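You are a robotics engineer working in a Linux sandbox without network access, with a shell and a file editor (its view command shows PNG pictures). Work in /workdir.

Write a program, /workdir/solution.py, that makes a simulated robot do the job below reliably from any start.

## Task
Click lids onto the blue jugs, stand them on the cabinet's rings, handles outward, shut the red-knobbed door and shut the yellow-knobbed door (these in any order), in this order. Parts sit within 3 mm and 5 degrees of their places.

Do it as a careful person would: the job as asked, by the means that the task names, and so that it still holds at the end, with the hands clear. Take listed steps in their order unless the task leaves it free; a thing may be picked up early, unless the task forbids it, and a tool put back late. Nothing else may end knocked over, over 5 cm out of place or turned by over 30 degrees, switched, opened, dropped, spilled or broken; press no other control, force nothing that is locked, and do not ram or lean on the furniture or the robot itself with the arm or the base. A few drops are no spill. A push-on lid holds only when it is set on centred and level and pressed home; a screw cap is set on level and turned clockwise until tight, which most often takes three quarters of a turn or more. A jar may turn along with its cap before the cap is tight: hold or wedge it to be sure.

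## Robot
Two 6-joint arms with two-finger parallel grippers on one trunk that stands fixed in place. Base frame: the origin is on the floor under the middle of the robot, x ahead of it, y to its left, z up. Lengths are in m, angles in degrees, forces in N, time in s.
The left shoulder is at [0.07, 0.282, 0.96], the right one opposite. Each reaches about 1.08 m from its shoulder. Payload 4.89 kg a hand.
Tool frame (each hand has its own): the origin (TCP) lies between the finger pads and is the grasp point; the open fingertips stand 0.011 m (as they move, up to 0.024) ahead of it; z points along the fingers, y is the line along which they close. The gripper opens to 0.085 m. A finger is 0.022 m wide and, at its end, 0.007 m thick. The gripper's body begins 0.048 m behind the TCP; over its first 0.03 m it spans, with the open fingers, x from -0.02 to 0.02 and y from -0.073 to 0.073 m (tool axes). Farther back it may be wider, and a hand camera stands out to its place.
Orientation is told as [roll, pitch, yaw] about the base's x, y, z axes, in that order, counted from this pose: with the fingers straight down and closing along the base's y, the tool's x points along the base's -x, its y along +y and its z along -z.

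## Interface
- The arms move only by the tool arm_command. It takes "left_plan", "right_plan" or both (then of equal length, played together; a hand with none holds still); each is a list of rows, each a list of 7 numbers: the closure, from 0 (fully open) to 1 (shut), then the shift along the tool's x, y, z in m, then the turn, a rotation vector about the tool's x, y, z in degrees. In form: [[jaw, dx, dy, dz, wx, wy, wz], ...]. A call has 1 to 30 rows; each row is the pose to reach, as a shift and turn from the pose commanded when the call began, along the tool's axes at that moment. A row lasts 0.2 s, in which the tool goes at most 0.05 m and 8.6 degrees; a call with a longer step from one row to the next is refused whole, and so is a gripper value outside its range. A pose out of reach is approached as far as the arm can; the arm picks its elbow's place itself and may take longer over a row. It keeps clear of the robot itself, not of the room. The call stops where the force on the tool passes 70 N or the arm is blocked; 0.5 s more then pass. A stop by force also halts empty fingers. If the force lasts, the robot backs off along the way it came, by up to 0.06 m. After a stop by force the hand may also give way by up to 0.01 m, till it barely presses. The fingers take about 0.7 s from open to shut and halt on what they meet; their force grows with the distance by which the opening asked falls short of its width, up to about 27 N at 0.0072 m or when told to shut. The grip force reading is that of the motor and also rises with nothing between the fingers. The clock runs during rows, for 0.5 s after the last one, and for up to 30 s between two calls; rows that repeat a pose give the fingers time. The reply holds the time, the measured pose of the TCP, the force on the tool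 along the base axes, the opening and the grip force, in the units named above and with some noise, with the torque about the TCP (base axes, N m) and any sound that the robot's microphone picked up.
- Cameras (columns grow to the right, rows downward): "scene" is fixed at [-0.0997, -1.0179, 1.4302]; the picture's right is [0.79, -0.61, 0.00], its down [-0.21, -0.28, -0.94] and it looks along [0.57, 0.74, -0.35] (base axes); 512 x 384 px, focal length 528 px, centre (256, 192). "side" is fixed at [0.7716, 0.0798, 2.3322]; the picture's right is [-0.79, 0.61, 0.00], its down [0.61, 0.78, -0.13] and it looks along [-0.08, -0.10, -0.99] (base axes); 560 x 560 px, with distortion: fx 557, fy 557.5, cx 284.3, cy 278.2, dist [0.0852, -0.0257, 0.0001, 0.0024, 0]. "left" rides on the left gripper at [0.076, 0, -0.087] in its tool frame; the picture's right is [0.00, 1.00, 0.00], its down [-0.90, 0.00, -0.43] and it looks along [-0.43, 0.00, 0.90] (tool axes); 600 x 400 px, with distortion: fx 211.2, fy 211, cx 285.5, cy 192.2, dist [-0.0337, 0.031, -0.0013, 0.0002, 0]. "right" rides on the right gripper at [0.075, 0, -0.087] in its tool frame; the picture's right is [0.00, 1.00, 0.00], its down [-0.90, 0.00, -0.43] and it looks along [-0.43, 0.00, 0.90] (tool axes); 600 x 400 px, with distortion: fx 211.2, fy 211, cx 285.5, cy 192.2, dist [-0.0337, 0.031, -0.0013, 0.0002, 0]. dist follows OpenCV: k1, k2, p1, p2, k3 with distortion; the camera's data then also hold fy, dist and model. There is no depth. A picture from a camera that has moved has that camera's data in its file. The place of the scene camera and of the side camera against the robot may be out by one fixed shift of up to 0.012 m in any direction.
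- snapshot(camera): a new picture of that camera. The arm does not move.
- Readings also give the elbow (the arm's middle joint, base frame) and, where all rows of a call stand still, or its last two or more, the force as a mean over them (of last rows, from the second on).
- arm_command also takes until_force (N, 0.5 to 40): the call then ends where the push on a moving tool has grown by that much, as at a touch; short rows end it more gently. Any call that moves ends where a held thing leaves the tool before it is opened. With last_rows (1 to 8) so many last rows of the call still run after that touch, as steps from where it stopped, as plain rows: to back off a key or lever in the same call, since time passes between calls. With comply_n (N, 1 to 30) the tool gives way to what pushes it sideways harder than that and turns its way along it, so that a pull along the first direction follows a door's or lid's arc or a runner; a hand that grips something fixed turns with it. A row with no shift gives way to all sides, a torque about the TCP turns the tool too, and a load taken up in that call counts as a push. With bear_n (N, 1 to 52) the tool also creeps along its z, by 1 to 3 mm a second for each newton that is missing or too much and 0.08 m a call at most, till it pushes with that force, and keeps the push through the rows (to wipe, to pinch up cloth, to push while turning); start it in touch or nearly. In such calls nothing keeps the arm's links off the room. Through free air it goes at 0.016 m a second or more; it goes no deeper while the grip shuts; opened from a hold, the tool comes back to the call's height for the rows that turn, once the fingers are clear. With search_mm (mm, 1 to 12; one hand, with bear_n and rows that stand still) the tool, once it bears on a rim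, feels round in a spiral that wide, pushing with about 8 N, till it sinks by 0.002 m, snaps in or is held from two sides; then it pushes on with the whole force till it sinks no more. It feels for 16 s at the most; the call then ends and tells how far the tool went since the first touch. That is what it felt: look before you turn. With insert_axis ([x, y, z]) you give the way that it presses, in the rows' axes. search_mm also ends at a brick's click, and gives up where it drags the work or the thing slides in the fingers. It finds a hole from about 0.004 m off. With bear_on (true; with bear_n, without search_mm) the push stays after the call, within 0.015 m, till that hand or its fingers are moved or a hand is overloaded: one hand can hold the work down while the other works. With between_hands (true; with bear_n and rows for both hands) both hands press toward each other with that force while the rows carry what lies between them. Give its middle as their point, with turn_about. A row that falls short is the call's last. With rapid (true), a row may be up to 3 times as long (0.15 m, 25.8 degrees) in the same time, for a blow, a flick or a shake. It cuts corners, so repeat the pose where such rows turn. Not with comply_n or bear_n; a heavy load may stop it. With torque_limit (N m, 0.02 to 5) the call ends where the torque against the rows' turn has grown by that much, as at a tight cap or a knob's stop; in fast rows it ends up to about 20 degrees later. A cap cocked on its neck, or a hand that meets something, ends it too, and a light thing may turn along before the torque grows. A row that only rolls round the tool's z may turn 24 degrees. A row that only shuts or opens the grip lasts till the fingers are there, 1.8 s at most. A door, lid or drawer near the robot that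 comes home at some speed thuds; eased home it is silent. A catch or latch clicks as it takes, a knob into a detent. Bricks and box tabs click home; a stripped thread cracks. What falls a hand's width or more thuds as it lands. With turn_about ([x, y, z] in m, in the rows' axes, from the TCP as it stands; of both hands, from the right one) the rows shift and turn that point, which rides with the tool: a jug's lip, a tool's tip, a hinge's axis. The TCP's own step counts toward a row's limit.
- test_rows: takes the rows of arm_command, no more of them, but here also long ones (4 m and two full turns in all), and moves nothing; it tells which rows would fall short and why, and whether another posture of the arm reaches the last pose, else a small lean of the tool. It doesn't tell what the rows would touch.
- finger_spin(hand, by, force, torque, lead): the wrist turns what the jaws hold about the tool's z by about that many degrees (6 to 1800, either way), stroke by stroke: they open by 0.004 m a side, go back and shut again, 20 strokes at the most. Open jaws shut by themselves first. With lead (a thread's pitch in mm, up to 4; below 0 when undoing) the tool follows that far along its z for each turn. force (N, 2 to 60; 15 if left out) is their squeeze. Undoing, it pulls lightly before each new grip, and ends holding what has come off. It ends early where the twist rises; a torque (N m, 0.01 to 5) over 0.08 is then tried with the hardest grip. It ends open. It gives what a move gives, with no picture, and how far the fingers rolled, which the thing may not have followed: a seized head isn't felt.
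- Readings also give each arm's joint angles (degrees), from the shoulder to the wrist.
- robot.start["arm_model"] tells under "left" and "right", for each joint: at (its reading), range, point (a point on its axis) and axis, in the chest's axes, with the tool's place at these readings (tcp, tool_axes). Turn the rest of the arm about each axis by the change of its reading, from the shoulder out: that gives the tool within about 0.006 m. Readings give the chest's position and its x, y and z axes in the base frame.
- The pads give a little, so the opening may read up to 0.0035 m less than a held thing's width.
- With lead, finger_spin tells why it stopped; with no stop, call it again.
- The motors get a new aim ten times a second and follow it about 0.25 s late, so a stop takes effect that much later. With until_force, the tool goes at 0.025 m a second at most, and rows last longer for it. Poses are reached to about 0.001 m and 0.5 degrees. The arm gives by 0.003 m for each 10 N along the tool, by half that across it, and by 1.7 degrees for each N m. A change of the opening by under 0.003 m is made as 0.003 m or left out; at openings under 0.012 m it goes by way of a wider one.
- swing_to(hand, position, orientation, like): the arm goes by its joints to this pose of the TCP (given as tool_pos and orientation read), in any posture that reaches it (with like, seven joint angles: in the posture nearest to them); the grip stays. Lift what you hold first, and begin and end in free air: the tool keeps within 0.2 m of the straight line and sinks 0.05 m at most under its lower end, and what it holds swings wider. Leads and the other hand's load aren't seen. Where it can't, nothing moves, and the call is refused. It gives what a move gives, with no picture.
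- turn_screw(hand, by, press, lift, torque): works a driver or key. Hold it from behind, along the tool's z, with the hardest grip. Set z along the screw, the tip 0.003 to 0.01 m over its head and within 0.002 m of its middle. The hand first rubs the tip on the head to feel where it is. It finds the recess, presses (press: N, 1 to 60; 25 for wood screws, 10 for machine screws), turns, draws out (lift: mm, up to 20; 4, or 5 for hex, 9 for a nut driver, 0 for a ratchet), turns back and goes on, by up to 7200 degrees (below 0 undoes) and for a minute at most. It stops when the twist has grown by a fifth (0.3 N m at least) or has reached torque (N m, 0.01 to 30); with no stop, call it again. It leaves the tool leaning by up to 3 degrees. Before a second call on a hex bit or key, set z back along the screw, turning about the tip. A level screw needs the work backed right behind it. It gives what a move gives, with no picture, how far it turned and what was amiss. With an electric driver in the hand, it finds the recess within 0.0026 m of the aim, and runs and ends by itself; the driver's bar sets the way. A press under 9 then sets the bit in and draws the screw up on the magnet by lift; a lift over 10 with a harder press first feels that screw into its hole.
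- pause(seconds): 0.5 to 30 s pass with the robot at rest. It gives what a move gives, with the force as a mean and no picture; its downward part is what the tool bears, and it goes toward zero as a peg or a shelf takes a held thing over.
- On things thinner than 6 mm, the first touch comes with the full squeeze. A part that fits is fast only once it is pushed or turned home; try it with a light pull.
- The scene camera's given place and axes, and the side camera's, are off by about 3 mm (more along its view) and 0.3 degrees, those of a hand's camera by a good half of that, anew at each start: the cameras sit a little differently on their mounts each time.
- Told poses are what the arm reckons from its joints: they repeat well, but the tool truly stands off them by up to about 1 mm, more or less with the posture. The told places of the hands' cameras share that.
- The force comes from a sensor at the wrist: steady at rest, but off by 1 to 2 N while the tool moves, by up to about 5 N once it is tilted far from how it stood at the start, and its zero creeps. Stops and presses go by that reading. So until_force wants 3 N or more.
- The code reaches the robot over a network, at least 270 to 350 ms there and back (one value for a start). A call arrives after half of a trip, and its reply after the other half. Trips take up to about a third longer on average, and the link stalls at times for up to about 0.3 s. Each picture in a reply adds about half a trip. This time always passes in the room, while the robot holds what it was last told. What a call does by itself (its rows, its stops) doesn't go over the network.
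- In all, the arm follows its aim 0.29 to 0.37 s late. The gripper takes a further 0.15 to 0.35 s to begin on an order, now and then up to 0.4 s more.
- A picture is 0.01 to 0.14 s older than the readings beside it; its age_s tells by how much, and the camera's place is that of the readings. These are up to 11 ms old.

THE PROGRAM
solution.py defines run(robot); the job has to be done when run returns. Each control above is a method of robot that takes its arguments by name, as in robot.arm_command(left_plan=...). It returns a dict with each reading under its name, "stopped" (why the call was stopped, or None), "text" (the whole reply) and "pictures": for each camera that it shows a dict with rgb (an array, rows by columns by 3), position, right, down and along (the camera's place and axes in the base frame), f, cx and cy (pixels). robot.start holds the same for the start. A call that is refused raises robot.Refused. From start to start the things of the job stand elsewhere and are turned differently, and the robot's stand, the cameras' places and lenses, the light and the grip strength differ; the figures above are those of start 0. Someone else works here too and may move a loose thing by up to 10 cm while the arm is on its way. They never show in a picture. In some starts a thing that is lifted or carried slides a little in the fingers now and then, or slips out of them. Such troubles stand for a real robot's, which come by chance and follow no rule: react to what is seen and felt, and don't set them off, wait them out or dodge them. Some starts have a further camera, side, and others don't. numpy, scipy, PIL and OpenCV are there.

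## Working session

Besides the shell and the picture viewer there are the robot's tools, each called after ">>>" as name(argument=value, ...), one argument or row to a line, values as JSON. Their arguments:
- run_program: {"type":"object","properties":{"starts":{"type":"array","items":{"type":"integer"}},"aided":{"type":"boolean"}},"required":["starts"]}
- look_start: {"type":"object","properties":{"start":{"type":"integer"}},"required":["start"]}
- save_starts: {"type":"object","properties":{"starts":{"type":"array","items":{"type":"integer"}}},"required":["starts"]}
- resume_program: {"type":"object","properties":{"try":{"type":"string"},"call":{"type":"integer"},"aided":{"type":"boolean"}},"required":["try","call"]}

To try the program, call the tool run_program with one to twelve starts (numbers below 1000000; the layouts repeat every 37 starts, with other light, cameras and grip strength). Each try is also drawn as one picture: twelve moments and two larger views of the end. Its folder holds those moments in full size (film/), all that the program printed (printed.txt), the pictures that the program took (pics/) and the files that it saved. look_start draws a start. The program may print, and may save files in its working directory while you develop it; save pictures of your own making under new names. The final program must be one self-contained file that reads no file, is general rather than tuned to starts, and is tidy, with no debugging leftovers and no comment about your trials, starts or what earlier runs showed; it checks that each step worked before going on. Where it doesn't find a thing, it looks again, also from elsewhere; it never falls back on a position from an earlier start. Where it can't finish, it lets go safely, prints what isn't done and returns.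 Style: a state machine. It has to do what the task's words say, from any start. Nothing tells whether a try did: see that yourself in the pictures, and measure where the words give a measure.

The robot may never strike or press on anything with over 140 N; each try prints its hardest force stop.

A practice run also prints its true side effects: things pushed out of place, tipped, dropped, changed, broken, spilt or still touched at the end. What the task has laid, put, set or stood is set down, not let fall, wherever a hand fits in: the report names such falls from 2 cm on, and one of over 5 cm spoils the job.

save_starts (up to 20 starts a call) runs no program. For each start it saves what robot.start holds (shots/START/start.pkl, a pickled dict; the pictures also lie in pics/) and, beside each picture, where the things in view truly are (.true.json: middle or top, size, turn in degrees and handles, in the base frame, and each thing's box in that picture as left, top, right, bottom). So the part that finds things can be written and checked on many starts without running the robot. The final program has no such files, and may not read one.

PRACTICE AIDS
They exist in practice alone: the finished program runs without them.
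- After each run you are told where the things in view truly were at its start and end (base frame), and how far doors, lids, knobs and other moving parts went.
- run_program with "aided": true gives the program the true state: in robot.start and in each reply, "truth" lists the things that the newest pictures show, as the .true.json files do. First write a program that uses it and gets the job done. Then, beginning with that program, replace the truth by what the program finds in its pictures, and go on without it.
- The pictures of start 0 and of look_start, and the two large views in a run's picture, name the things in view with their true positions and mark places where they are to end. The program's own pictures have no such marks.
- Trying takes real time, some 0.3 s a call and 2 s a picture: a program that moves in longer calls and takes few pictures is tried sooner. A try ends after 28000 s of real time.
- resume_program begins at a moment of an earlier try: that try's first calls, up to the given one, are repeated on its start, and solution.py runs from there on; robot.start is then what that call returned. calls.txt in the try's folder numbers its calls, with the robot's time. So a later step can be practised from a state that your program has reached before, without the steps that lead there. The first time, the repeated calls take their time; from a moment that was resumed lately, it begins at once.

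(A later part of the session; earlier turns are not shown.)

```bash
cd /workdir/dev; sed -n 245,480p p2_world.py; cat q43.py
```

```text
    points, radii = points.astype(np.float32), radii.astype(np.float32)
    least = np.full(len(points), 0.06, np.float32)
    if not points.size:
        return least
    middle = (points.min(axis=1) + points.max(axis=1)) / 2
    extent = (np.linalg.norm(points - middle[:, None], axis=2) + radii).max(axis=1)
    for solid in solids:
        near = np.flatnonzero(solid.distance(middle) - extent < least)
        if near.size:
            least[near] = np.minimum(least[near], (solid.distance(points[near]) - radii).min(axis=1))
    return least


# ------------------------------------------------------------------------------ the robot's model

FULL_OPENING = 0.085


def tip_reach(opening):
    """How far the fingertips stand ahead of the TCP."""
    return np.sqrt(0.0571 ** 2 - (opening / 2 - 0.005) ** 2) - 0.0325


def finger_spheres(opening):
    half, tip = opening / 2, tip_reach(opening)
    elbow = np.interp(opening, [0.0, 0.045, FULL_OPENING], [0.056, 0.061, 0.063]), tip - 0.096
    knuckle = half + 0.024, tip - 0.052
    one = np.concatenate([
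        [[x, half + 0.0055, tip - back, 0.0058] for x in (-0.0055, 0.0055) for back in (0.005, 0.017, 0.03)],
        [[0.0, half + 0.012, tip - 0.042, 0.012]],
        *[beads((x, *knuckle), (x, *elbow), 0.009, 4) for x in (-0.009, 0.009)]])
    return np.r_[one, one * [1, -1, 1, 1]]


HAND_SPHERES = np.concatenate([
    beads((0, -0.02, -0.07), (0, 0.02, -0.07), 0.024, 3),
    beads((0, 0, -0.105), (0, 0, -0.205), 0.042, 5),
    beads((0.083, 0, -0.101), (0.05, 0, -0.118), 0.02, 2),
    [[-0.043, y, z, 0.017] for y in (-0.01, 0.01) for z in (-0.096, -0.112)]])


class Kinematics:
    """Closed-form inverse kinematics of one arm, with the elbow up and the wrist not flipped."""

    def __init__(self, model, chest):
        points = apply(chest, model['point'])
        across = unit(chest[:3, :3] @ model['axis'][1])
        self.sign = np.sign(model['axis'][0][2])
        self.base = points[0]

        def flat(vector):
            return np.linalg.norm(vector - (vector @ across) * across)

        tcp, fingers = apply(chest, model['tcp']), chest[:3, :3] @ model['tool_axes'][2]
        link = unit(chest[:3, :3] @ model['axis'][5])
        self.upper, self.fore = flat(points[3] - points[1]), flat(points[4] - points[3])
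        self.link = abs((tcp - points[4]) @ link)
        self.tool = (tcp - points[5]) @ fingers
        self.offset = (points[5] - self.base) @ across
        self.limits = np.delete(np.array(model['range']), 2, axis=0) + [6.0, -6.0]
        self.limits[1:3, 0] = -45.0, 14.0
        self.limits[4] = 20.0, 143.0

    def solve(self, poses):
        """Joint angles, whether they are allowed, and the arm's corner points for each pose."""
        fingers = poses[:, :3, 2]
        wrist = poses[:, :3, 3] - self.tool * fingers - self.base
        out = np.hypot(wrist[:, 0], wrist[:, 1])
        swing = np.arctan2(wrist[:, 1], wrist[:, 0]) - np.arcsin(np.clip(self.offset / out, -1, 1))
        ahead = np.stack([np.cos(swing), np.sin(swing), 0 * swing], 1)
        across = np.cross(Z, ahead)
        link = unit(np.cross(fingers, across))
        joint = wrist - self.link * link
        reach, height = np.sum(joint * ahead, 1), joint[:, 2]
        cosine = (reach ** 2 + height ** 2 - self.upper ** 2 - self.fore ** 2) / (2 * self.upper * self.fore)
        elbow = np.arccos(np.clip(cosine, -1, 1))
        shoulder = np.arctan2(reach, height) - np.arctan2(self.fore * np.sin(elbow),
                                                          self.upper + self.fore * np.cos(elbow))

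        def about(axis, a, b):
            return np.arctan2(np.sum(np.cross(a, b) * axis, 1), np.sum(a * b, 1))

        angles = np.degrees(np.stack([
            self.sign * swing, shoulder, elbow,
            shoulder + elbow - np.arctan2(np.sum(link * ahead, 1), link[:, 2]) + np.pi / 2,
            np.pi / 2 - self.sign * about(link, np.cross(across, link), fingers),
            self.sign * about(fingers, -link, poses[:, :3, 0])], 1))
        angles[:, 3] = wrap(angles[:, 3] - 100.0) + 100.0
        allowed = np.all((angles > self.limits[:, 0]) & (angles < self.limits[:, 1]), 1) & (out > 0.19)
        bend = self.upper * (np.sin(shoulder)[:, None] * ahead + np.cos(shoulder)[:, None] * Z)
        inward = self.offset * across
        corners = self.base + np.stack([inward, bend + inward, bend, joint - 1.1 * inward,
                                        joint - 0.02 * link, wrist + 0.02 * link], 1)
        return angles, allowed, corners

    @staticmethod
    def spheres(corners):
        """The middles and radii of spheres round the upper arm, the forearm and the wrist."""
        rows = [(0, 1, 0.062, 6), (2, 3, 0.052, 8), (3, 4, 0.048, 4), (4, 5, 0.048, 4)]
        points = [np.linspace(corners[:, a], corners[:, b], count, axis=1) for a, b, _, count in rows]
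        return np.concatenate(points, 1), np.concatenate([np.full(n, r) for _, _, r, n in rows])

    def solids(self, pose):
        corners = self.solve(pose[None])[2][0]
        return [rod(corners[a], corners[a + 1], 0.085) for a in range(5)] + [
            drum(pose, 0.1, -self.tool - 0.06, 0.03)]


def trunk_solids(chest, arms):
    return [box(chest, (-0.1, 0.155), (-0.55, 0.55), (-0.22, -0.155)), drum(chest, 0.07, -1.0, 1.0)] + [
        drum(shift(*arm.base), 0.095, -0.17, 0.1) for arm in arms]


class Space:
    """Where one arm, with its fingers' opening and its load, can go among solids."""

    MARGIN = 0.022

    def __init__(self, kinematics, solids, trunk, opening, load=None):
        self.kinematics, self.solids, self.trunk = kinematics, solids, trunk
        self.fingers = finger_spheres(opening)
        self.load = np.zeros((0, 4)) if load is None else load

    def clearance(self, poses, touching=False):
        """The room left at each pose, -1 where it is out of reach. With touching, the load and
        the fingers may come down to what supports things."""
        _, allowed, corners = self.kinematics.solve(poses)
        room = np.full(len(poses), -1.0)
        poses, corners = poses[allowed], corners[allowed]
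        arm, arm_radii = self.kinematics.spheres(corners)
        solids = self.solids + self.trunk
        upright = [solid for solid in solids if not solid.support]
        hand = apply(poses, HAND_SPHERES[:, :3])
        load = apply(poses, self.load[:, :3])
        parts = [clearance_of(arm[:, 1:6], arm_radii[1:6], self.solids),
                 clearance_of(arm[:, 6:], arm_radii[6:], solids),
                 clearance_of(hand, HAND_SPHERES[:, 3], solids),
                 clearance_of(apply(poses, self.fingers[:, :3]), self.fingers[:, 3],
                              upright if touching else solids),
                 clearance_of(load, self.load[:, 3], upright if touching else solids)]
        ends = np.concatenate([hand, load[:, :4]], 1)
        radii = np.r_[HAND_SPHERES[:, 3], self.load[:4, 3]]
        own = np.linalg.norm(ends[:, :, None] - arm[:, None, :13], axis=3) - radii[:, None] - arm_radii[:13]
        room[allowed] = np.min(parts + [own.min(axis=(1, 2), initial=1.0)], axis=0)
        return room

    def line_room(self, a, b, touching=False):
        """The poses on the straight way from a to b and the room at each; -1 where a joint would jump."""
        poses = np.concatenate([a[None], between(a, b, 0.012, 3.0)])
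        angles, allowed, _ = self.kinematics.solve(poses)
        if not allowed[1:].all() or np.abs(np.diff(angles, axis=0)).max() > 15.0:
            return poses, np.full(len(poses), -1.0)
        return poses, self.clearance(poses, touching)

    def blocked(self, a, b):
        """Whether the hand or the load plainly runs into a solid between poses a and b; one of them is many."""
        probes = np.r_[HAND_SPHERES[[1, 4]], self.load[:1]]
        points = np.linspace(*np.broadcast_arrays(apply(a, probes[:, :3]), apply(b, probes[:, :3])), 12, axis=1)
        return clearance_of(points[:, 1:-1].reshape(len(points), -1, 3), np.tile(probes[:, 3], 10), self.solids) < -0.01

    def length(self, a, b, toll):
        """How long the straight ways from a to b count, with the toll for where the load passes."""
        distance, angle = gap(a, b)
        if toll is None:
            return np.hypot(distance, 0.002 * angle)
        here, there = (pose[..., :3, :] @ np.r_[self.load[:, :3].mean(axis=0), 1.0] for pose in (a, b))
        tolls = [toll(here + part * (there - here)) for part in np.arange(0.1, 1.0, 0.2)]
        return np.hypot(distance, 0.002 * angle) + distance * np.mean(tolls, axis=0)

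    def route(self, start, goal, toll=None):
        """Way points to the goal, with two corners at most and room to spare; None if there are none."""
        ends = np.array([start, goal])
        end_room = self.clearance(ends)
        if end_room[1] < 0.0:
            return None

        def free(a, b):
            poses, room = self.line_room(a, b)
            distance, angle = gap(poses[:, None], ends[None])
            needed = (end_room - 0.002 + 0.1 * (distance + 0.001 * angle)).min(axis=1)
            return bool(np.all(room[1:] >= np.clip(needed[1:], -0.01, self.MARGIN)))

        if free(start, goal):
            return [goal]
        nodes = self.corners(start, goal)
        if not len(nodes):
            return None
        first, last = (np.where(self.blocked(end, nodes), np.inf, self.length(end, nodes, toll)) for end in ends)
        cost = first[:, None] + self.length(nodes[:, None], nodes[None], toll) + last[None] + 0.05
        cost[np.diag_indices(len(nodes))] -= 0.05
        cost[gap(nodes[:, None], nodes[None])[1] > 170.0] = np.inf
        leaves, arrives = {}, {}
        for _ in range(1500):
            i, j = np.unravel_index(np.argmin(cost), cost.shape)
            if cost[i, j] == np.inf:
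                break
            if i not in leaves:
                leaves[i] = free(start, nodes[i])
                cost[i, self.blocked(nodes[i], nodes) if leaves[i] else slice(None)] = np.inf
            elif j not in arrives:
                arrives[j] = free(nodes[j], goal)
                cost[:, j] += 0.0 if arrives[j] else np.inf
            elif i == j or free(nodes[i], nodes[j]):
                return [nodes[i], goal] if i == j else [nodes[i], nodes[j], goal]
            else:
                cost[i, j] = np.inf
        return None

    def corners(self, start, goal, count=260):
        """Free poses to route through; they keep the load as level as it is at one of the ends."""
        rng = np.random.default_rng(0)
        nodes = []
        for end in (start, goal):
            inward = unit((self.kinematics.base - end[:3, 3]) * [1, 1, 0])
            for up, back in itertools.product((0.0, 0.05, 0.1, 0.16, 0.23, 0.27, 0.3), (-0.05, 0.0, 0.08, 0.16)):
                nodes += [shift(*(up * Z + back * inward)) @ end, shift(z=up) @ end @ shift(z=-back - 0.05)]
        low = np.minimum(start[:3, 3], goal[:3, 3]) - [0.25, 0.25, 0.0]
        high = np.maximum(start[:3, 3], goal[:3, 3]) + [0.12, 0.2, 0.3]
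        for _ in range(4 * count):
            end = (start, goal)[rng.integers(2)]
            if not len(self.load) and rng.random() < 0.3:
                end = FINGERS_DOWN
            node = turn(Z, rng.choice([0.0, rng.normal(0.0, 40.0), rng.uniform(-180.0, 180.0)])) @ end
            node[:3, 3] = rng.uniform(low, high)
            nodes.append(node)
        nodes = np.array(nodes)
        return nodes[self.clearance(nodes) > self.MARGIN][:count]


# planner on tumbled lids: truth scenes and random ones
from offplan import *
import dlib, tstock
np.set_printoptions(precision=2,suppress=True)
def first(S,P,lid):
    out=[]; t=time.time()
    for it in range(4):
        m=P.best(P.moves_aside(lid))
        if m is None: m=P.clearing_move(); out.append('CLEAR')
        out.append(desc(S,m)+('' if m is None else ' c%.1f'%m.cost))
        if m is None: return out,False
        if m.door: out.append('DOOR %s %.0f'%m.door)
        if m.door: S.doors[m.door[0]]=m.door[1]
        if P.overhang(m)>0.01: out[-1]+='!EDGE'
        m.thing.left.append(m.thing.pose); m.thing.pose=m.target
        if m.thing is lid and tilt_of(m.target)<90: return out,True
    return out,False
if sys.argv[1]=='t':
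  for run,k,g,S0,truth,new in tstock.cases(dlib.RUNS):
    S,P=setup(int(run[-2:])%37); S.doors=dict(S0.doors)
    S.jugs=[Jug(t.pose) for t in truth if t.name=='jug']; S.lids=[Lid(t.pose,not(tilt_of(t.pose)>2 or t.pose[2,3]>0.74)) for t in truth if t.name=='lid']
    for t in new:
        lid=min(S.lids,key=lambda l:np.linalg.norm(l.middle-t.middle)); t0=time.time(); print(run[-2:],k,'t%.0f'%tilt_of(lid.pose),S.local(lid.middle),end=' '); out,ok=first(S,P,lid); print('OK' if ok else 'FAIL','%.0fs'%(time.time()-t0),*out,flush=True)
else:
  for seed in range(*map(int,sys.argv[2:])):
    rng=np.random.default_rng(seed); S,P=setup(seed%37); S.lids.pop(rng.integers(3)); tilt=rng.choice([78,78,150,180,180])
    while True:
        p=apply(S.cabinet,(rng.uniform(-0.5,0.45),rng.uniform(-0.16,0.14),0)); lid=Lid(standing(*p[:2],S.top_under(p),rng.uniform(0,360))@tipped(tilt)@turn(Z,rng.uniform(0,360)),False)
        sp=moved(lid.pose,lid.spheres())
        if not S.inside(p) and clearance_of(sp[None,:,:3],sp[:,3],[s for s in S.solids() if not s.support])[0]>0.002: break
    S.lids.append(lid); t0=time.time(); print(seed,'t%.0f'%tilt,S.local(lid.middle),end=' '); out,ok=first(S,P,lid); print('OK' if ok else 'FAIL','%.0fs'%(time.time()-t0),*out,flush=True)
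```

```bash
cd /workdir/dev; cat p7_job.py
```

```text
# ------------------------------------------------------------------------------- the state machine


class Job:
    """Each state is a method that returns the next state; any Trouble leads to recover."""

    MOST_TROUBLES = 16
    MOST_MOVES = 36
    MOST_STUCK = 7
    SEEN = 0.33  # the least support of a fit that counts as seeing the thing
    GONE = 0.25
    AJAR = 6.0
    CENTRED = 0.0013
    AREAS = ((0.08, -0.11), (0.30, 0.05), (0.45, -0.05), (0.6, 0.03))
    SEAT_OFFSETS = np.r_[np.zeros((1, 3)), circle(0.0016, 0.0, 6)[[0, 3, 1, 4, 2, 5]]]

    def __init__(self, robot):
        readings = dict(robot.start)
        chest = shift(*readings['chest position'])
        chest[:3, :3] = np.transpose(readings['chest axes'])
        self.hands = [Hand(robot, side, readings, chest) for side in ('left', 'right')]
        self.scene = Scene()
        self.planner = Planner(self.scene, self.hands, trunk_solids(chest, [hand.kinematics for hand in self.hands]))
        self.move = None
        self.calibrated = False
        self.shut = set()
        self.tries = Counter()

    def run(self):
        state = self.find_cabinet
        while state is not None:
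            try:
                state = state()
            except Trouble as trouble:
                print(f'{state.__name__}: {trouble}')
                self.tries['trouble'] += 1
                state = self.recover if self.tries['trouble'] < self.MOST_TROUBLES else self.finish

    # ----- steps that several states share

    def reach(self, hand, goal):
        """Parks the other hand and takes this one to the goal; False if there is no way to it."""
        for other in self.hands:
            if other is not hand and not other.parked:
                if not other.follow(self.planner.route(other, other.park)):
                    raise Trouble(f'the {other.side} arm has no way out')
        return hand.follow(self.planner.route(hand, goal))

    def travel(self, hand, goal):
        if not self.reach(hand, goal):
            raise Trouble(f'there is no way for the {hand.side} arm')

    def look(self, hand):
        """A new view, in which the things that are not being handled have to be where they were."""
        view = hand.look()
        handled = () if self.move is None else (self.move.thing, self.move.onto)
        arms = [solid for other in self.hands if other is not hand for solid in other.kinematics.solids(other.pose)]
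        loose = self.scene.lids + [jug for jug in self.scene.jugs if not jug.placed]
        for thing in loose if self.scene.surveyed else ():
            near = np.linalg.norm(thing.middle - view.camera[:3, 3]) < 0.5
            if thing not in handled and near and view.sees(thing.middle + circle(0.02, 0.0, 4)).all():
                found = fit_resting([view], thing, self.scene.screens((thing,)) + arms, NEAR)
                if found.count > 50 and found.support < self.GONE:
                    thing.missed = True
                    raise Trouble(f'a {thing.name} nearby has left its place')
        return view

    def look_from(self, hand, poses):
        """The view from the first of the poses that the hand gets to, in a list; empty if it gets to none."""
        with contextlib.suppress(Shortfall):
            if not any(self.reach(hand, pose) for pose in poses[:4]):
                return []
        return [self.look(hand)]

    def close_looks(self, thing):
        """Views of a thing from near by and from two sides, by the hand that is nearer to it."""
        hand = min(self.hands, key=lambda hand: np.linalg.norm(hand.kinematics.base - thing.middle))
        away = heading_of(thing.middle - hand.kinematics.base)
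        return [view for side in (50.0, -50.0) for view in self.look_from(hand, self.planner.viewpoints(
            hand, thing.middle + circle(0.045, 0.0, 8), 0.3, 20.0, away + side, without=(thing,)))]

    def locate(self, thing, views):
        """Measures where a resting thing is; the newest view has to show it."""
        screens = self.scene.screens((thing,))
        before, thing.pose = thing.pose, fit_again(views, thing, screens).pose
        if fit_resting(views[-1:], thing, screens, NARROW).support < self.SEEN:
            thing.pose, thing.missed = before, True
            raise Trouble(f'a {thing.name} is not where it was')

    def read_doors(self, views):
        for colour in DOOR_SIDE:
            angle = door_angle(views, self.scene, colour)
            if angle is not None and (angle > self.AJAR or colour not in self.shut):
                self.scene.doors[colour] = angle
                self.shut.discard(colour)

    def check_hold(self):
        """Measures how the load lies in the fingers; returns the view."""
        hand, thing, grasp = self.move.hand, self.move.thing, self.move.grasp
        if hand.width < grasp.width - 0.006:
            raise Trouble('the fingers are empty')
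        view = self.look(hand)
        found = fit_held(view, thing, self.scene.screens((thing,)))
        if found.support < self.SEEN:
            raise Trouble('the load is not seen in the fingers')
        thing.pose, hand.held = found.pose, inverse(hand.pose) @ found.pose
        distance, angle = gap(grasp.tool, inverse(hand.held))
        has_to_fit = self.move.onto is not None or self.scene.inside(self.move.target[:3, 3])
        if has_to_fit and max(distance / 0.009, angle / 10.0) > 1.0 + 0.5 * thing.failures[hand, grasp.kind]:
            raise Trouble(f'the {thing.name} has shifted in the fingers and needs a new grip')
        return view

    def true_grasp(self):
        return replace(self.move.grasp, tool=inverse(self.move.hand.held))

    def lower(self, pose):
        """Lets the load down toward a pose until it is borne; returns how far above the pose that is."""
        hand = self.move.hand
        hand.go(hand.holding(shift(z=0.012) @ pose), 0.08, tolerance=0.0006)
        hand.feel(hand.holding(shift(z=-0.007) @ pose), 3.5, 0.0012)
        return hand.load.pose[2, 3] - pose[2, 3]

    def let_go(self):
        """Opens the fingers and draws the hand back."""
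        hand = self.move.hand
        hand.load = None
        hand.grip(self.move.grasp.opening)
        hand.go(hand.aim @ shift(z=-Planner.WAY_IN), 0.1)

    def doors_in_the_way(self):
        return [colour for colour, angle in self.scene.doors.items() if self.scene.free_swing(colour) > angle + 10.0]

    def swing_door(self, colour, angle):
        """Pushes a door round with shut fingertips; returns the hand and whether it was stopped on the way."""
        for hand, poses in self.planner.door_sweeps(colour, angle)[:10]:
            hand.grip(0.0)
            if self.reach(hand, shift(z=Planner.WAY_IN) @ poses[0]):
                if hand.feel(poses[0], 5.0) > 0.008:
                    raise Trouble(f'the fingers met something beside the {colour}-knobbed door')
                return hand, hand.send(poses[1:], until_force=12.0)
        raise Trouble(f'the {colour}-knobbed door is out of reach')

    def check_door(self, hand, colour):
        """Takes a look at a door's knob to see how the door stands."""
        knob = apply(self.scene.door_frame(colour), KNOB) + circle(0.02, 0.0, 4)
        self.read_doors(self.look_from(hand, self.planner.viewpoints(
            hand, knob, 0.27, 28.0, heading_of(self.scene.cabinet[:3, 1]), hand.aim, (colour,))))

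    def leave_door_at(self, colour, angle):
        hand, touched = self.swing_door(colour, angle)
        hand.go(shift(z=Planner.WAY_IN) @ hand.aim, 0.1)
        self.scene.doors[colour] = angle
        self.shut.discard(colour)
        self.check_door(hand, colour)
        if touched or abs(self.scene.doors[colour] - angle) > 8.0:
            raise Trouble(f'the {colour}-knobbed door did not swing as far as it should')

    def ring_as_seen(self, view):
        """The pose of the jug on the ring that it is bound for, by the rings that a view shows."""
        return cabinet_as_seen([view], self.scene) @ inverse(self.scene.cabinet) @ self.move.target

    def on_ring(self, jug):
        """Whether a jug is to be left as it stands: squarely on a ring, or near it after many tries."""
        off = inverse(self.scene.nearest_ring(jug)) @ jug.pose
        distance, angle = np.hypot(*off[:2, 3]), abs(heading_of(off[:3, 0]))
        if distance < 0.004 and angle < 4.5:
            return True
        if jug.failures['ring'] < 3 or distance > 0.012 or angle > 15.0:
            return False
        print(f'A jug seems to stand {1000 * distance:.0f} mm and {angle:.0f} degrees off its place.')
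        return True

    # ----- states

    def find_cabinet(self):
        for heading, lean in ((-15.0, 28.0), (15.0, 20.0), (-45.0, 20.0), (-15.0, 40.0)):
            views = []
            for hand in self.hands:
                hand.grip(0.0)
                pose = hand_pose((0.52, 0.24 * hand.outward, 1.2), heading * hand.outward, lean)
                views += self.look_from(hand, [pose])
            self.scene.cabinet = find_cabinet(views) if views else None
            if self.scene.cabinet is not None:
                self.read_doors(views)
                return self.survey
        return self.finish

    def survey(self):
        """Looks over the table from above, from further sides as long as a jug or a lid is missing."""
        scene, views = self.scene, []
        jugs, lids = scene.jugs + scene.lost, scene.lids
        scene.jugs, scene.lids, scene.surveyed = [], [], False
        rings = np.concatenate([apply(scene.ring(index), circle(0.045, 0.0, 6)) for index in range(JUG_COUNT)])
        inward = heading_of(scene.cabinet[:3, 1])
        for swing, tilt, spread in ((0.0, 34.0, 1.0), (60.0, 20.0, 1.15), (-60.0, 45.0, 0.85)):
            for hand in self.hands:
                hand.grip(0.0)
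                sights = [] if self.calibrated else [(rings, 0.47, 64.0, inward), (rings, 0.42, 34.0, 70.0),
                                                     (rings, 0.42, 34.0, -70.0)]
                for x, y in self.AREAS:
                    area = np.r_[circle(0.07, 0.02, 6), circle(0.07, 0.1, 6)] + (-hand.outward * spread * x, y, 0.0)
                    sights.append((apply(scene.cabinet, area), 0.43, tilt, inward + swing))
                for sight in sights:
                    views += self.look_from(hand, self.planner.viewpoints(hand, *sight))
            if not self.calibrated:
                self.calibrated = calibrate(views, scene, self.hands).support > self.SEEN
            self.read_doors(views)
            merits = take_stock(views, scene, jugs, lids)
            doubtful = [thing for thing, merit in merits.items()
                        if thing not in jugs + lids and (merit < SURE or not thing.upright)]
            if doubtful:
                views += [view for thing in doubtful for view in self.close_looks(thing)]
                merits = take_stock(views, scene, jugs, lids)
            sure = [thing for thing, merit in merits.items() if merit > SURE]
            if len(sure) + sum(jug.clicked for jug in scene.jugs) == 2 * JUG_COUNT:
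                break
        scene.surveyed, cabinet = True, cabinet_as_seen(views, scene)
        if gap(cabinet, scene.cabinet)[0] > 0.002:
            scene.cabinet = cabinet
        return self.choose

    def choose(self):
        if sum(jug.placed for jug in self.scene.jugs) == JUG_COUNT:
            return self.inspect
        self.move = None
        if self.doors_in_the_way() and self.tries['open'] < 4:
            return self.open_door
        self.tries['move'] += 1
        if self.tries['move'] > self.MOST_MOVES:
            return self.finish
        self.move = self.planner.next_move()
        if self.move is None:
            self.tries['stuck'] += 1
            if self.tries['stuck'] > self.MOST_STUCK:
                return self.finish
            if self.tries['stuck'] % 3 != 1:
                self.move = self.planner.clearing_move()
        if self.move is None:
            raise Trouble('no move is left that would help')
        return self.approach if self.move.door is None else self.make_way

    def make_way(self):
        """Swings a door away from the thing that is to be taken."""
        self.leave_door_at(*self.move.door)
        return self.approach

    def approach(self):
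        """Finds the thing anew, from above and then from where the fingers start in."""
        hand, thing, grasp = self.move.hand, self.move.thing, self.move.grasp
        back = grasp.tool @ shift(z=-Planner.WAY_IN)
        hand.grip(grasp.opening)
        views = self.look_from(hand, self.planner.viewpoints(
            hand, thing.middle + circle(0.045, 0.0, 8), 0.27, 14.0, near=thing.pose @ back, without=(thing,)))
        if views:
            self.locate(thing, views)
        self.travel(hand, thing.pose @ back)
        self.locate(thing, views + [self.look(hand)])
        hand.go(thing.pose @ back, 0.1)
        return self.take

    def take(self):
        hand, thing, grasp = self.move.hand, self.move.thing, self.move.grasp
        expected = thing.pose
        short = hand.feel(expected @ grasp.tool, 6.0)
        askew = short > 0.008
        if askew and (isinstance(thing, Jug) or grasp.kind != 'tab' or short > 0.025):
            raise Trouble('the fingers met something on their way in')
        if askew:
            expected = hand.pose @ inverse(grasp.tool)
        else:
            self.locate(thing, [self.look(hand)])
            if gap(thing.pose, expected)[0] > 0.006:
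                raise Trouble('the thing has moved from between the fingers')
        thing.pose = expected
        hand.grip(0.0)
        if grasp.kind == 'tab' and hand.width > (TAB_WIDTH + TAB_LENGTH) / 2:
            self.let_go()
            thing.turn_tab(90.0)
            return self.choose
        if abs(hand.width - grasp.width) > 0.006:
            raise Trouble('the fingers did not close on the thing')
        hand.load, hand.held = thing, inverse(hand.pose) @ expected
        thing.left.append(expected)
        for pose in self.planner.way_out(expected):
            hand.go(hand.holding(pose), 0.07)
        if askew:
            raise Trouble('the lid lay askew and needs a new grip')
        self.check_hold()
        return self.carry

    def carry(self):
        hand, thing, target, onto = self.move.hand, self.move.thing, self.move.target, self.move.onto
        self.travel(hand, hand.holding(self.planner.way_out(target)[-1]))
        self.check_hold()
        if self.planner.prices(hand, thing, [self.true_grasp()], target, (onto,))[0, 0] == np.inf:
            raise Trouble('the load has swung too far in the fingers')
        if onto is not None:
            return self.seat_lid
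        return self.shelve if self.scene.inside(target[:3, 3]) else self.set_down

    def set_down(self):
        hand, thing = self.move.hand, self.move.thing
        self.lower(self.move.target)
        self.let_go()
        thing.pose = self.move.target
        if isinstance(thing, Lid):
            thing.upright = True
            thing.missed = tilt_of(thing.pose) > 1.0
        if thing.missed:
            return self.recover
        self.locate(thing, [self.look(hand)])
        return self.choose

    def seat_lid(self):
        """Finds the jug's mouth past the lid and lets the lid down into it, a little aside where it meets the rim."""
        hand, jug, heading = self.move.hand, self.move.onto, heading_of(self.move.target[:3, 0])
        jug.failures[hand, 'seat'] += 1

        def over_seat(height, aside=(0.0, 0.0, 0.0)):
            return hand.holding(standing(*jug.pose[:3, 3] + (LID_SEAT + height) * Z, heading) @ shift(*aside))

        mouth_points = apply(jug.pose, circle(JUG_RIM_RADIUS, JUG_HEIGHT, 16))
        views = self.look_from(hand, self.planner.past_load(self.check_hold(), mouth_points))
        if views:
            self.locate(jug, views)
        self.travel(hand, over_seat(Planner.SEAT_LIFT))
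        self.locate(jug, views + [self.check_hold()])
        if not self.scene.steady(jug):
            raise Trouble('the jug stands too near an edge')
        for aside in self.SEAT_OFFSETS:
            hand.go(over_seat(0.026, aside), 0.05, tolerance=0.0007)
            if hand.feel(over_seat(-0.004, aside), 4.0, 0.0015) < 0.015:
                return self.press_lid
        hand.go(over_seat(Planner.SEAT_LIFT), 0.06)
        raise Trouble("the lid does not go into the jug's mouth")

    def press_lid(self):
        """Presses the lid home; without a snap, a lift tells whether it holds."""
        hand, lid, jug = self.move.hand, self.move.thing, self.move.onto
        snapped = hand.press_down('snap', 36.0)
        seated = hand.aim
        lidded = replace(jug, tab=wrap(heading_of(lid.pose[:3, 0]) - heading_of(jug.pose[:3, 0])))
        if not snapped:
            hand.go(shift(z=Planner.SEAT_LIFT) @ seated, 0.06)
            views, screens = [self.look(hand)], self.scene.screens((jug,))
            lifted = replace(lidded, pose=shift(z=Planner.SEAT_LIFT) @ jug.pose)
            if fit_resting(views, jug, screens).support > fit_resting(views, lifted, screens).support:
                raise Trouble('the lid has not clicked on')
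            hand.feel(seated, 4.0, 0.002)
        jug.tab, jug.clicked = lidded.tab, True
        self.scene.lids.remove(lid)
        self.let_go()
        self.locate(jug, [self.look(hand)])
        return self.choose

    def shelve(self):
        """Takes the jug into the cabinet and stands it on its ring as the camera sees that."""
        hand = self.move.hand
        raised, outside = self.planner.way_out(self.move.target)
        hand.go(hand.holding(outside), 0.08)
        if hand.feel(hand.holding(raised), 6.0) > 0.008:
            raise Trouble('the jug met something on its way into the cabinet')
        if self.lower(self.ring_as_seen(self.check_hold())) > 0.008:
            raise Trouble('the jug does not come down onto its ring')
        hand.load = None
        self.tries['slide'] = 0
        return self.centre

    def centre(self):
        """Frees the jug to see how its foot stands in the ring, and slides it until it is in the middle."""
        hand, jug = self.move.hand, self.move.thing
        hand.grip(self.move.grasp.opening)
        view = self.look(hand)
        ring = self.ring_as_seen(view)
        offset = foot_offset(view, ring)
        if offset is not None and np.hypot(*offset) > self.CENTRED and self.tries['slide'] < 5:
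            self.tries['slide'] += 1
            hand.grip(0.0)
            hand.feel(shift(*-ring[:3, :2] @ offset) @ hand.aim, 8.0, 0.001)
            return self.centre
        self.let_go()
        jug.pose = ring
        self.locate(jug, [self.look(hand)])
        if offset is not None and gap(jug.pose, ring)[0] < 0.007:
            jug.pose[:3, 3] = apply(self.move.target, (*offset, 0.0))
        jug.failures['ring'] += 1
        jug.placed = self.on_ring(jug)
        return self.choose if gap(ring, self.move.target)[0] < 0.005 else self.survey

    def inspect(self):
        """Makes sure from above, before the doors are shut, that every jug stands on its ring."""
        scene, views = self.scene, []
        self.move = None
        tops = np.concatenate([apply(jug.pose, [(r, 0.0, JUG_HEIGHT) for r in (-0.04, 0.08)]) for jug in scene.jugs])
        for hand in self.hands:
            hand.grip(0.0)
            views += self.look_from(hand, self.planner.viewpoints(hand, tops, 0.28, 0.0, without=scene.jugs))
        for jug in scene.jugs if views else ():
            self.locate(jug, views)
            jug.placed = self.on_ring(jug)
        return self.shut_door if all(jug.placed for jug in scene.jugs) else self.choose

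    def open_door(self):
        """Pushes the doors that have swung into the way back open."""
        self.tries['open'] += 1
        for colour in self.doors_in_the_way():
            self.leave_door_at(colour, self.scene.free_swing(colour))
        return self.choose

    def shut_door(self):
        """Eases the next door shut with the fingertips, until they feel it home."""
        scene = self.scene
        colour = next((colour for colour in DOOR_SIDE if colour not in self.shut), None)
        if colour is None:
            return self.finish
        hand, touched = self.swing_door(colour, 0.0)
        outward = scene.door_frame(colour, 0.0)[:3, 1]
        if not touched:
            hand.feel(shift(*-0.014 * outward) @ hand.aim, 5.0, 0.0015)
        fingers = finger_spheres(0.0)
        ajar = clearance_of(apply(hand.pose[None], fingers[:, :3]), fingers[:, 3], scene.door_solids(colour, 0.0))[0]
        hand.go(shift(*0.02 * outward) @ hand.aim, 0.06)
        hand.go(shift(z=Planner.WAY_IN) @ hand.aim, 0.1)
        if ajar > 0.004:
            raise Trouble(f'the {colour}-knobbed door did not go home')
        scene.doors[colour] = 0.0
        self.shut.add(colour)
        self.check_door(hand, colour)
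        if colour not in self.shut:
            raise Trouble(f'the {colour}-knobbed door has come open again')
        return self.shut_door

    def put_away(self):
        """Sets the load down at the nearest free place, or straight below where there is no way to one."""
        hand = self.move.hand
        self.back_off(hand)
        refuges = self.planner.refuges(hand, self.true_grasp())
        refuge = next(itertools.islice(refuges, self.tries['refuge'], None), None)
        self.tries['refuge'] += 1
        if refuge is None:
            if hand.feel(shift(z=-0.45) @ hand.aim, 4.0) < 0.005:
                raise Trouble('there is nothing to set the load on')
        else:
            *inner, outer = self.planner.way_out(refuge)
            self.travel(hand, hand.holding(outer))
            for pose in inner:
                hand.feel(hand.holding(pose), 6.0)
            self.lower(refuge)
            hand.load.pose = refuge
        hand.load.missed = refuge is None
        self.let_go()

    def free_hands(self):
        """Sets down what a hand still holds and takes both hands out of the work."""
        if self.move is not None:
            hand = self.move.hand
            if hand.load is not None and hand.width > self.move.grasp.width - 0.006:
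                self.put_away()
            elif hand.load is not None:
                hand.load.missed, hand.load = True, None
            hand.grip(self.move.grasp.opening)
        self.tries['refuge'] = 0
        for hand in self.hands:
            if not hand.parked:
                self.back_off(hand)
        self.travel(self.hands[0], self.hands[0].park)

    def back_off(self, hand):
        for _ in range(4):
            pose = self.planner.way_back(hand)
            if pose is None:
                break
            hand.feel(pose, 10.0)

    def recover(self):
        if self.scene.cabinet is None:
            return self.find_cabinet
        if self.move is not None:
            self.move.thing.failures[self.move.hand, self.move.grasp.kind] += 1
        self.free_hands()
        self.move = None
        return self.survey

    def finish(self):
        """Leaves the hands empty and clear, and tells what is not done."""
        try:
            if self.scene.cabinet is not None:
                self.free_hands()
        except Trouble as trouble:
            print(f'the hands are not clear: {trouble}')
        jugs = self.scene.jugs
        for count, what in ((sum(jug.clicked for jug in jugs), 'without a lid'),
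                            (sum(jug.placed for jug in jugs), 'not on a ring')):
            if count < JUG_COUNT:
                print(f'Not done: {JUG_COUNT - count} of {JUG_COUNT} jugs {what}.')
        for colour in DOOR_SIDE:
            if colour not in self.shut:
                print(f'Not done: the {colour}-knobbed door is not shut.')


def run(robot):
    Job(robot).run()
```

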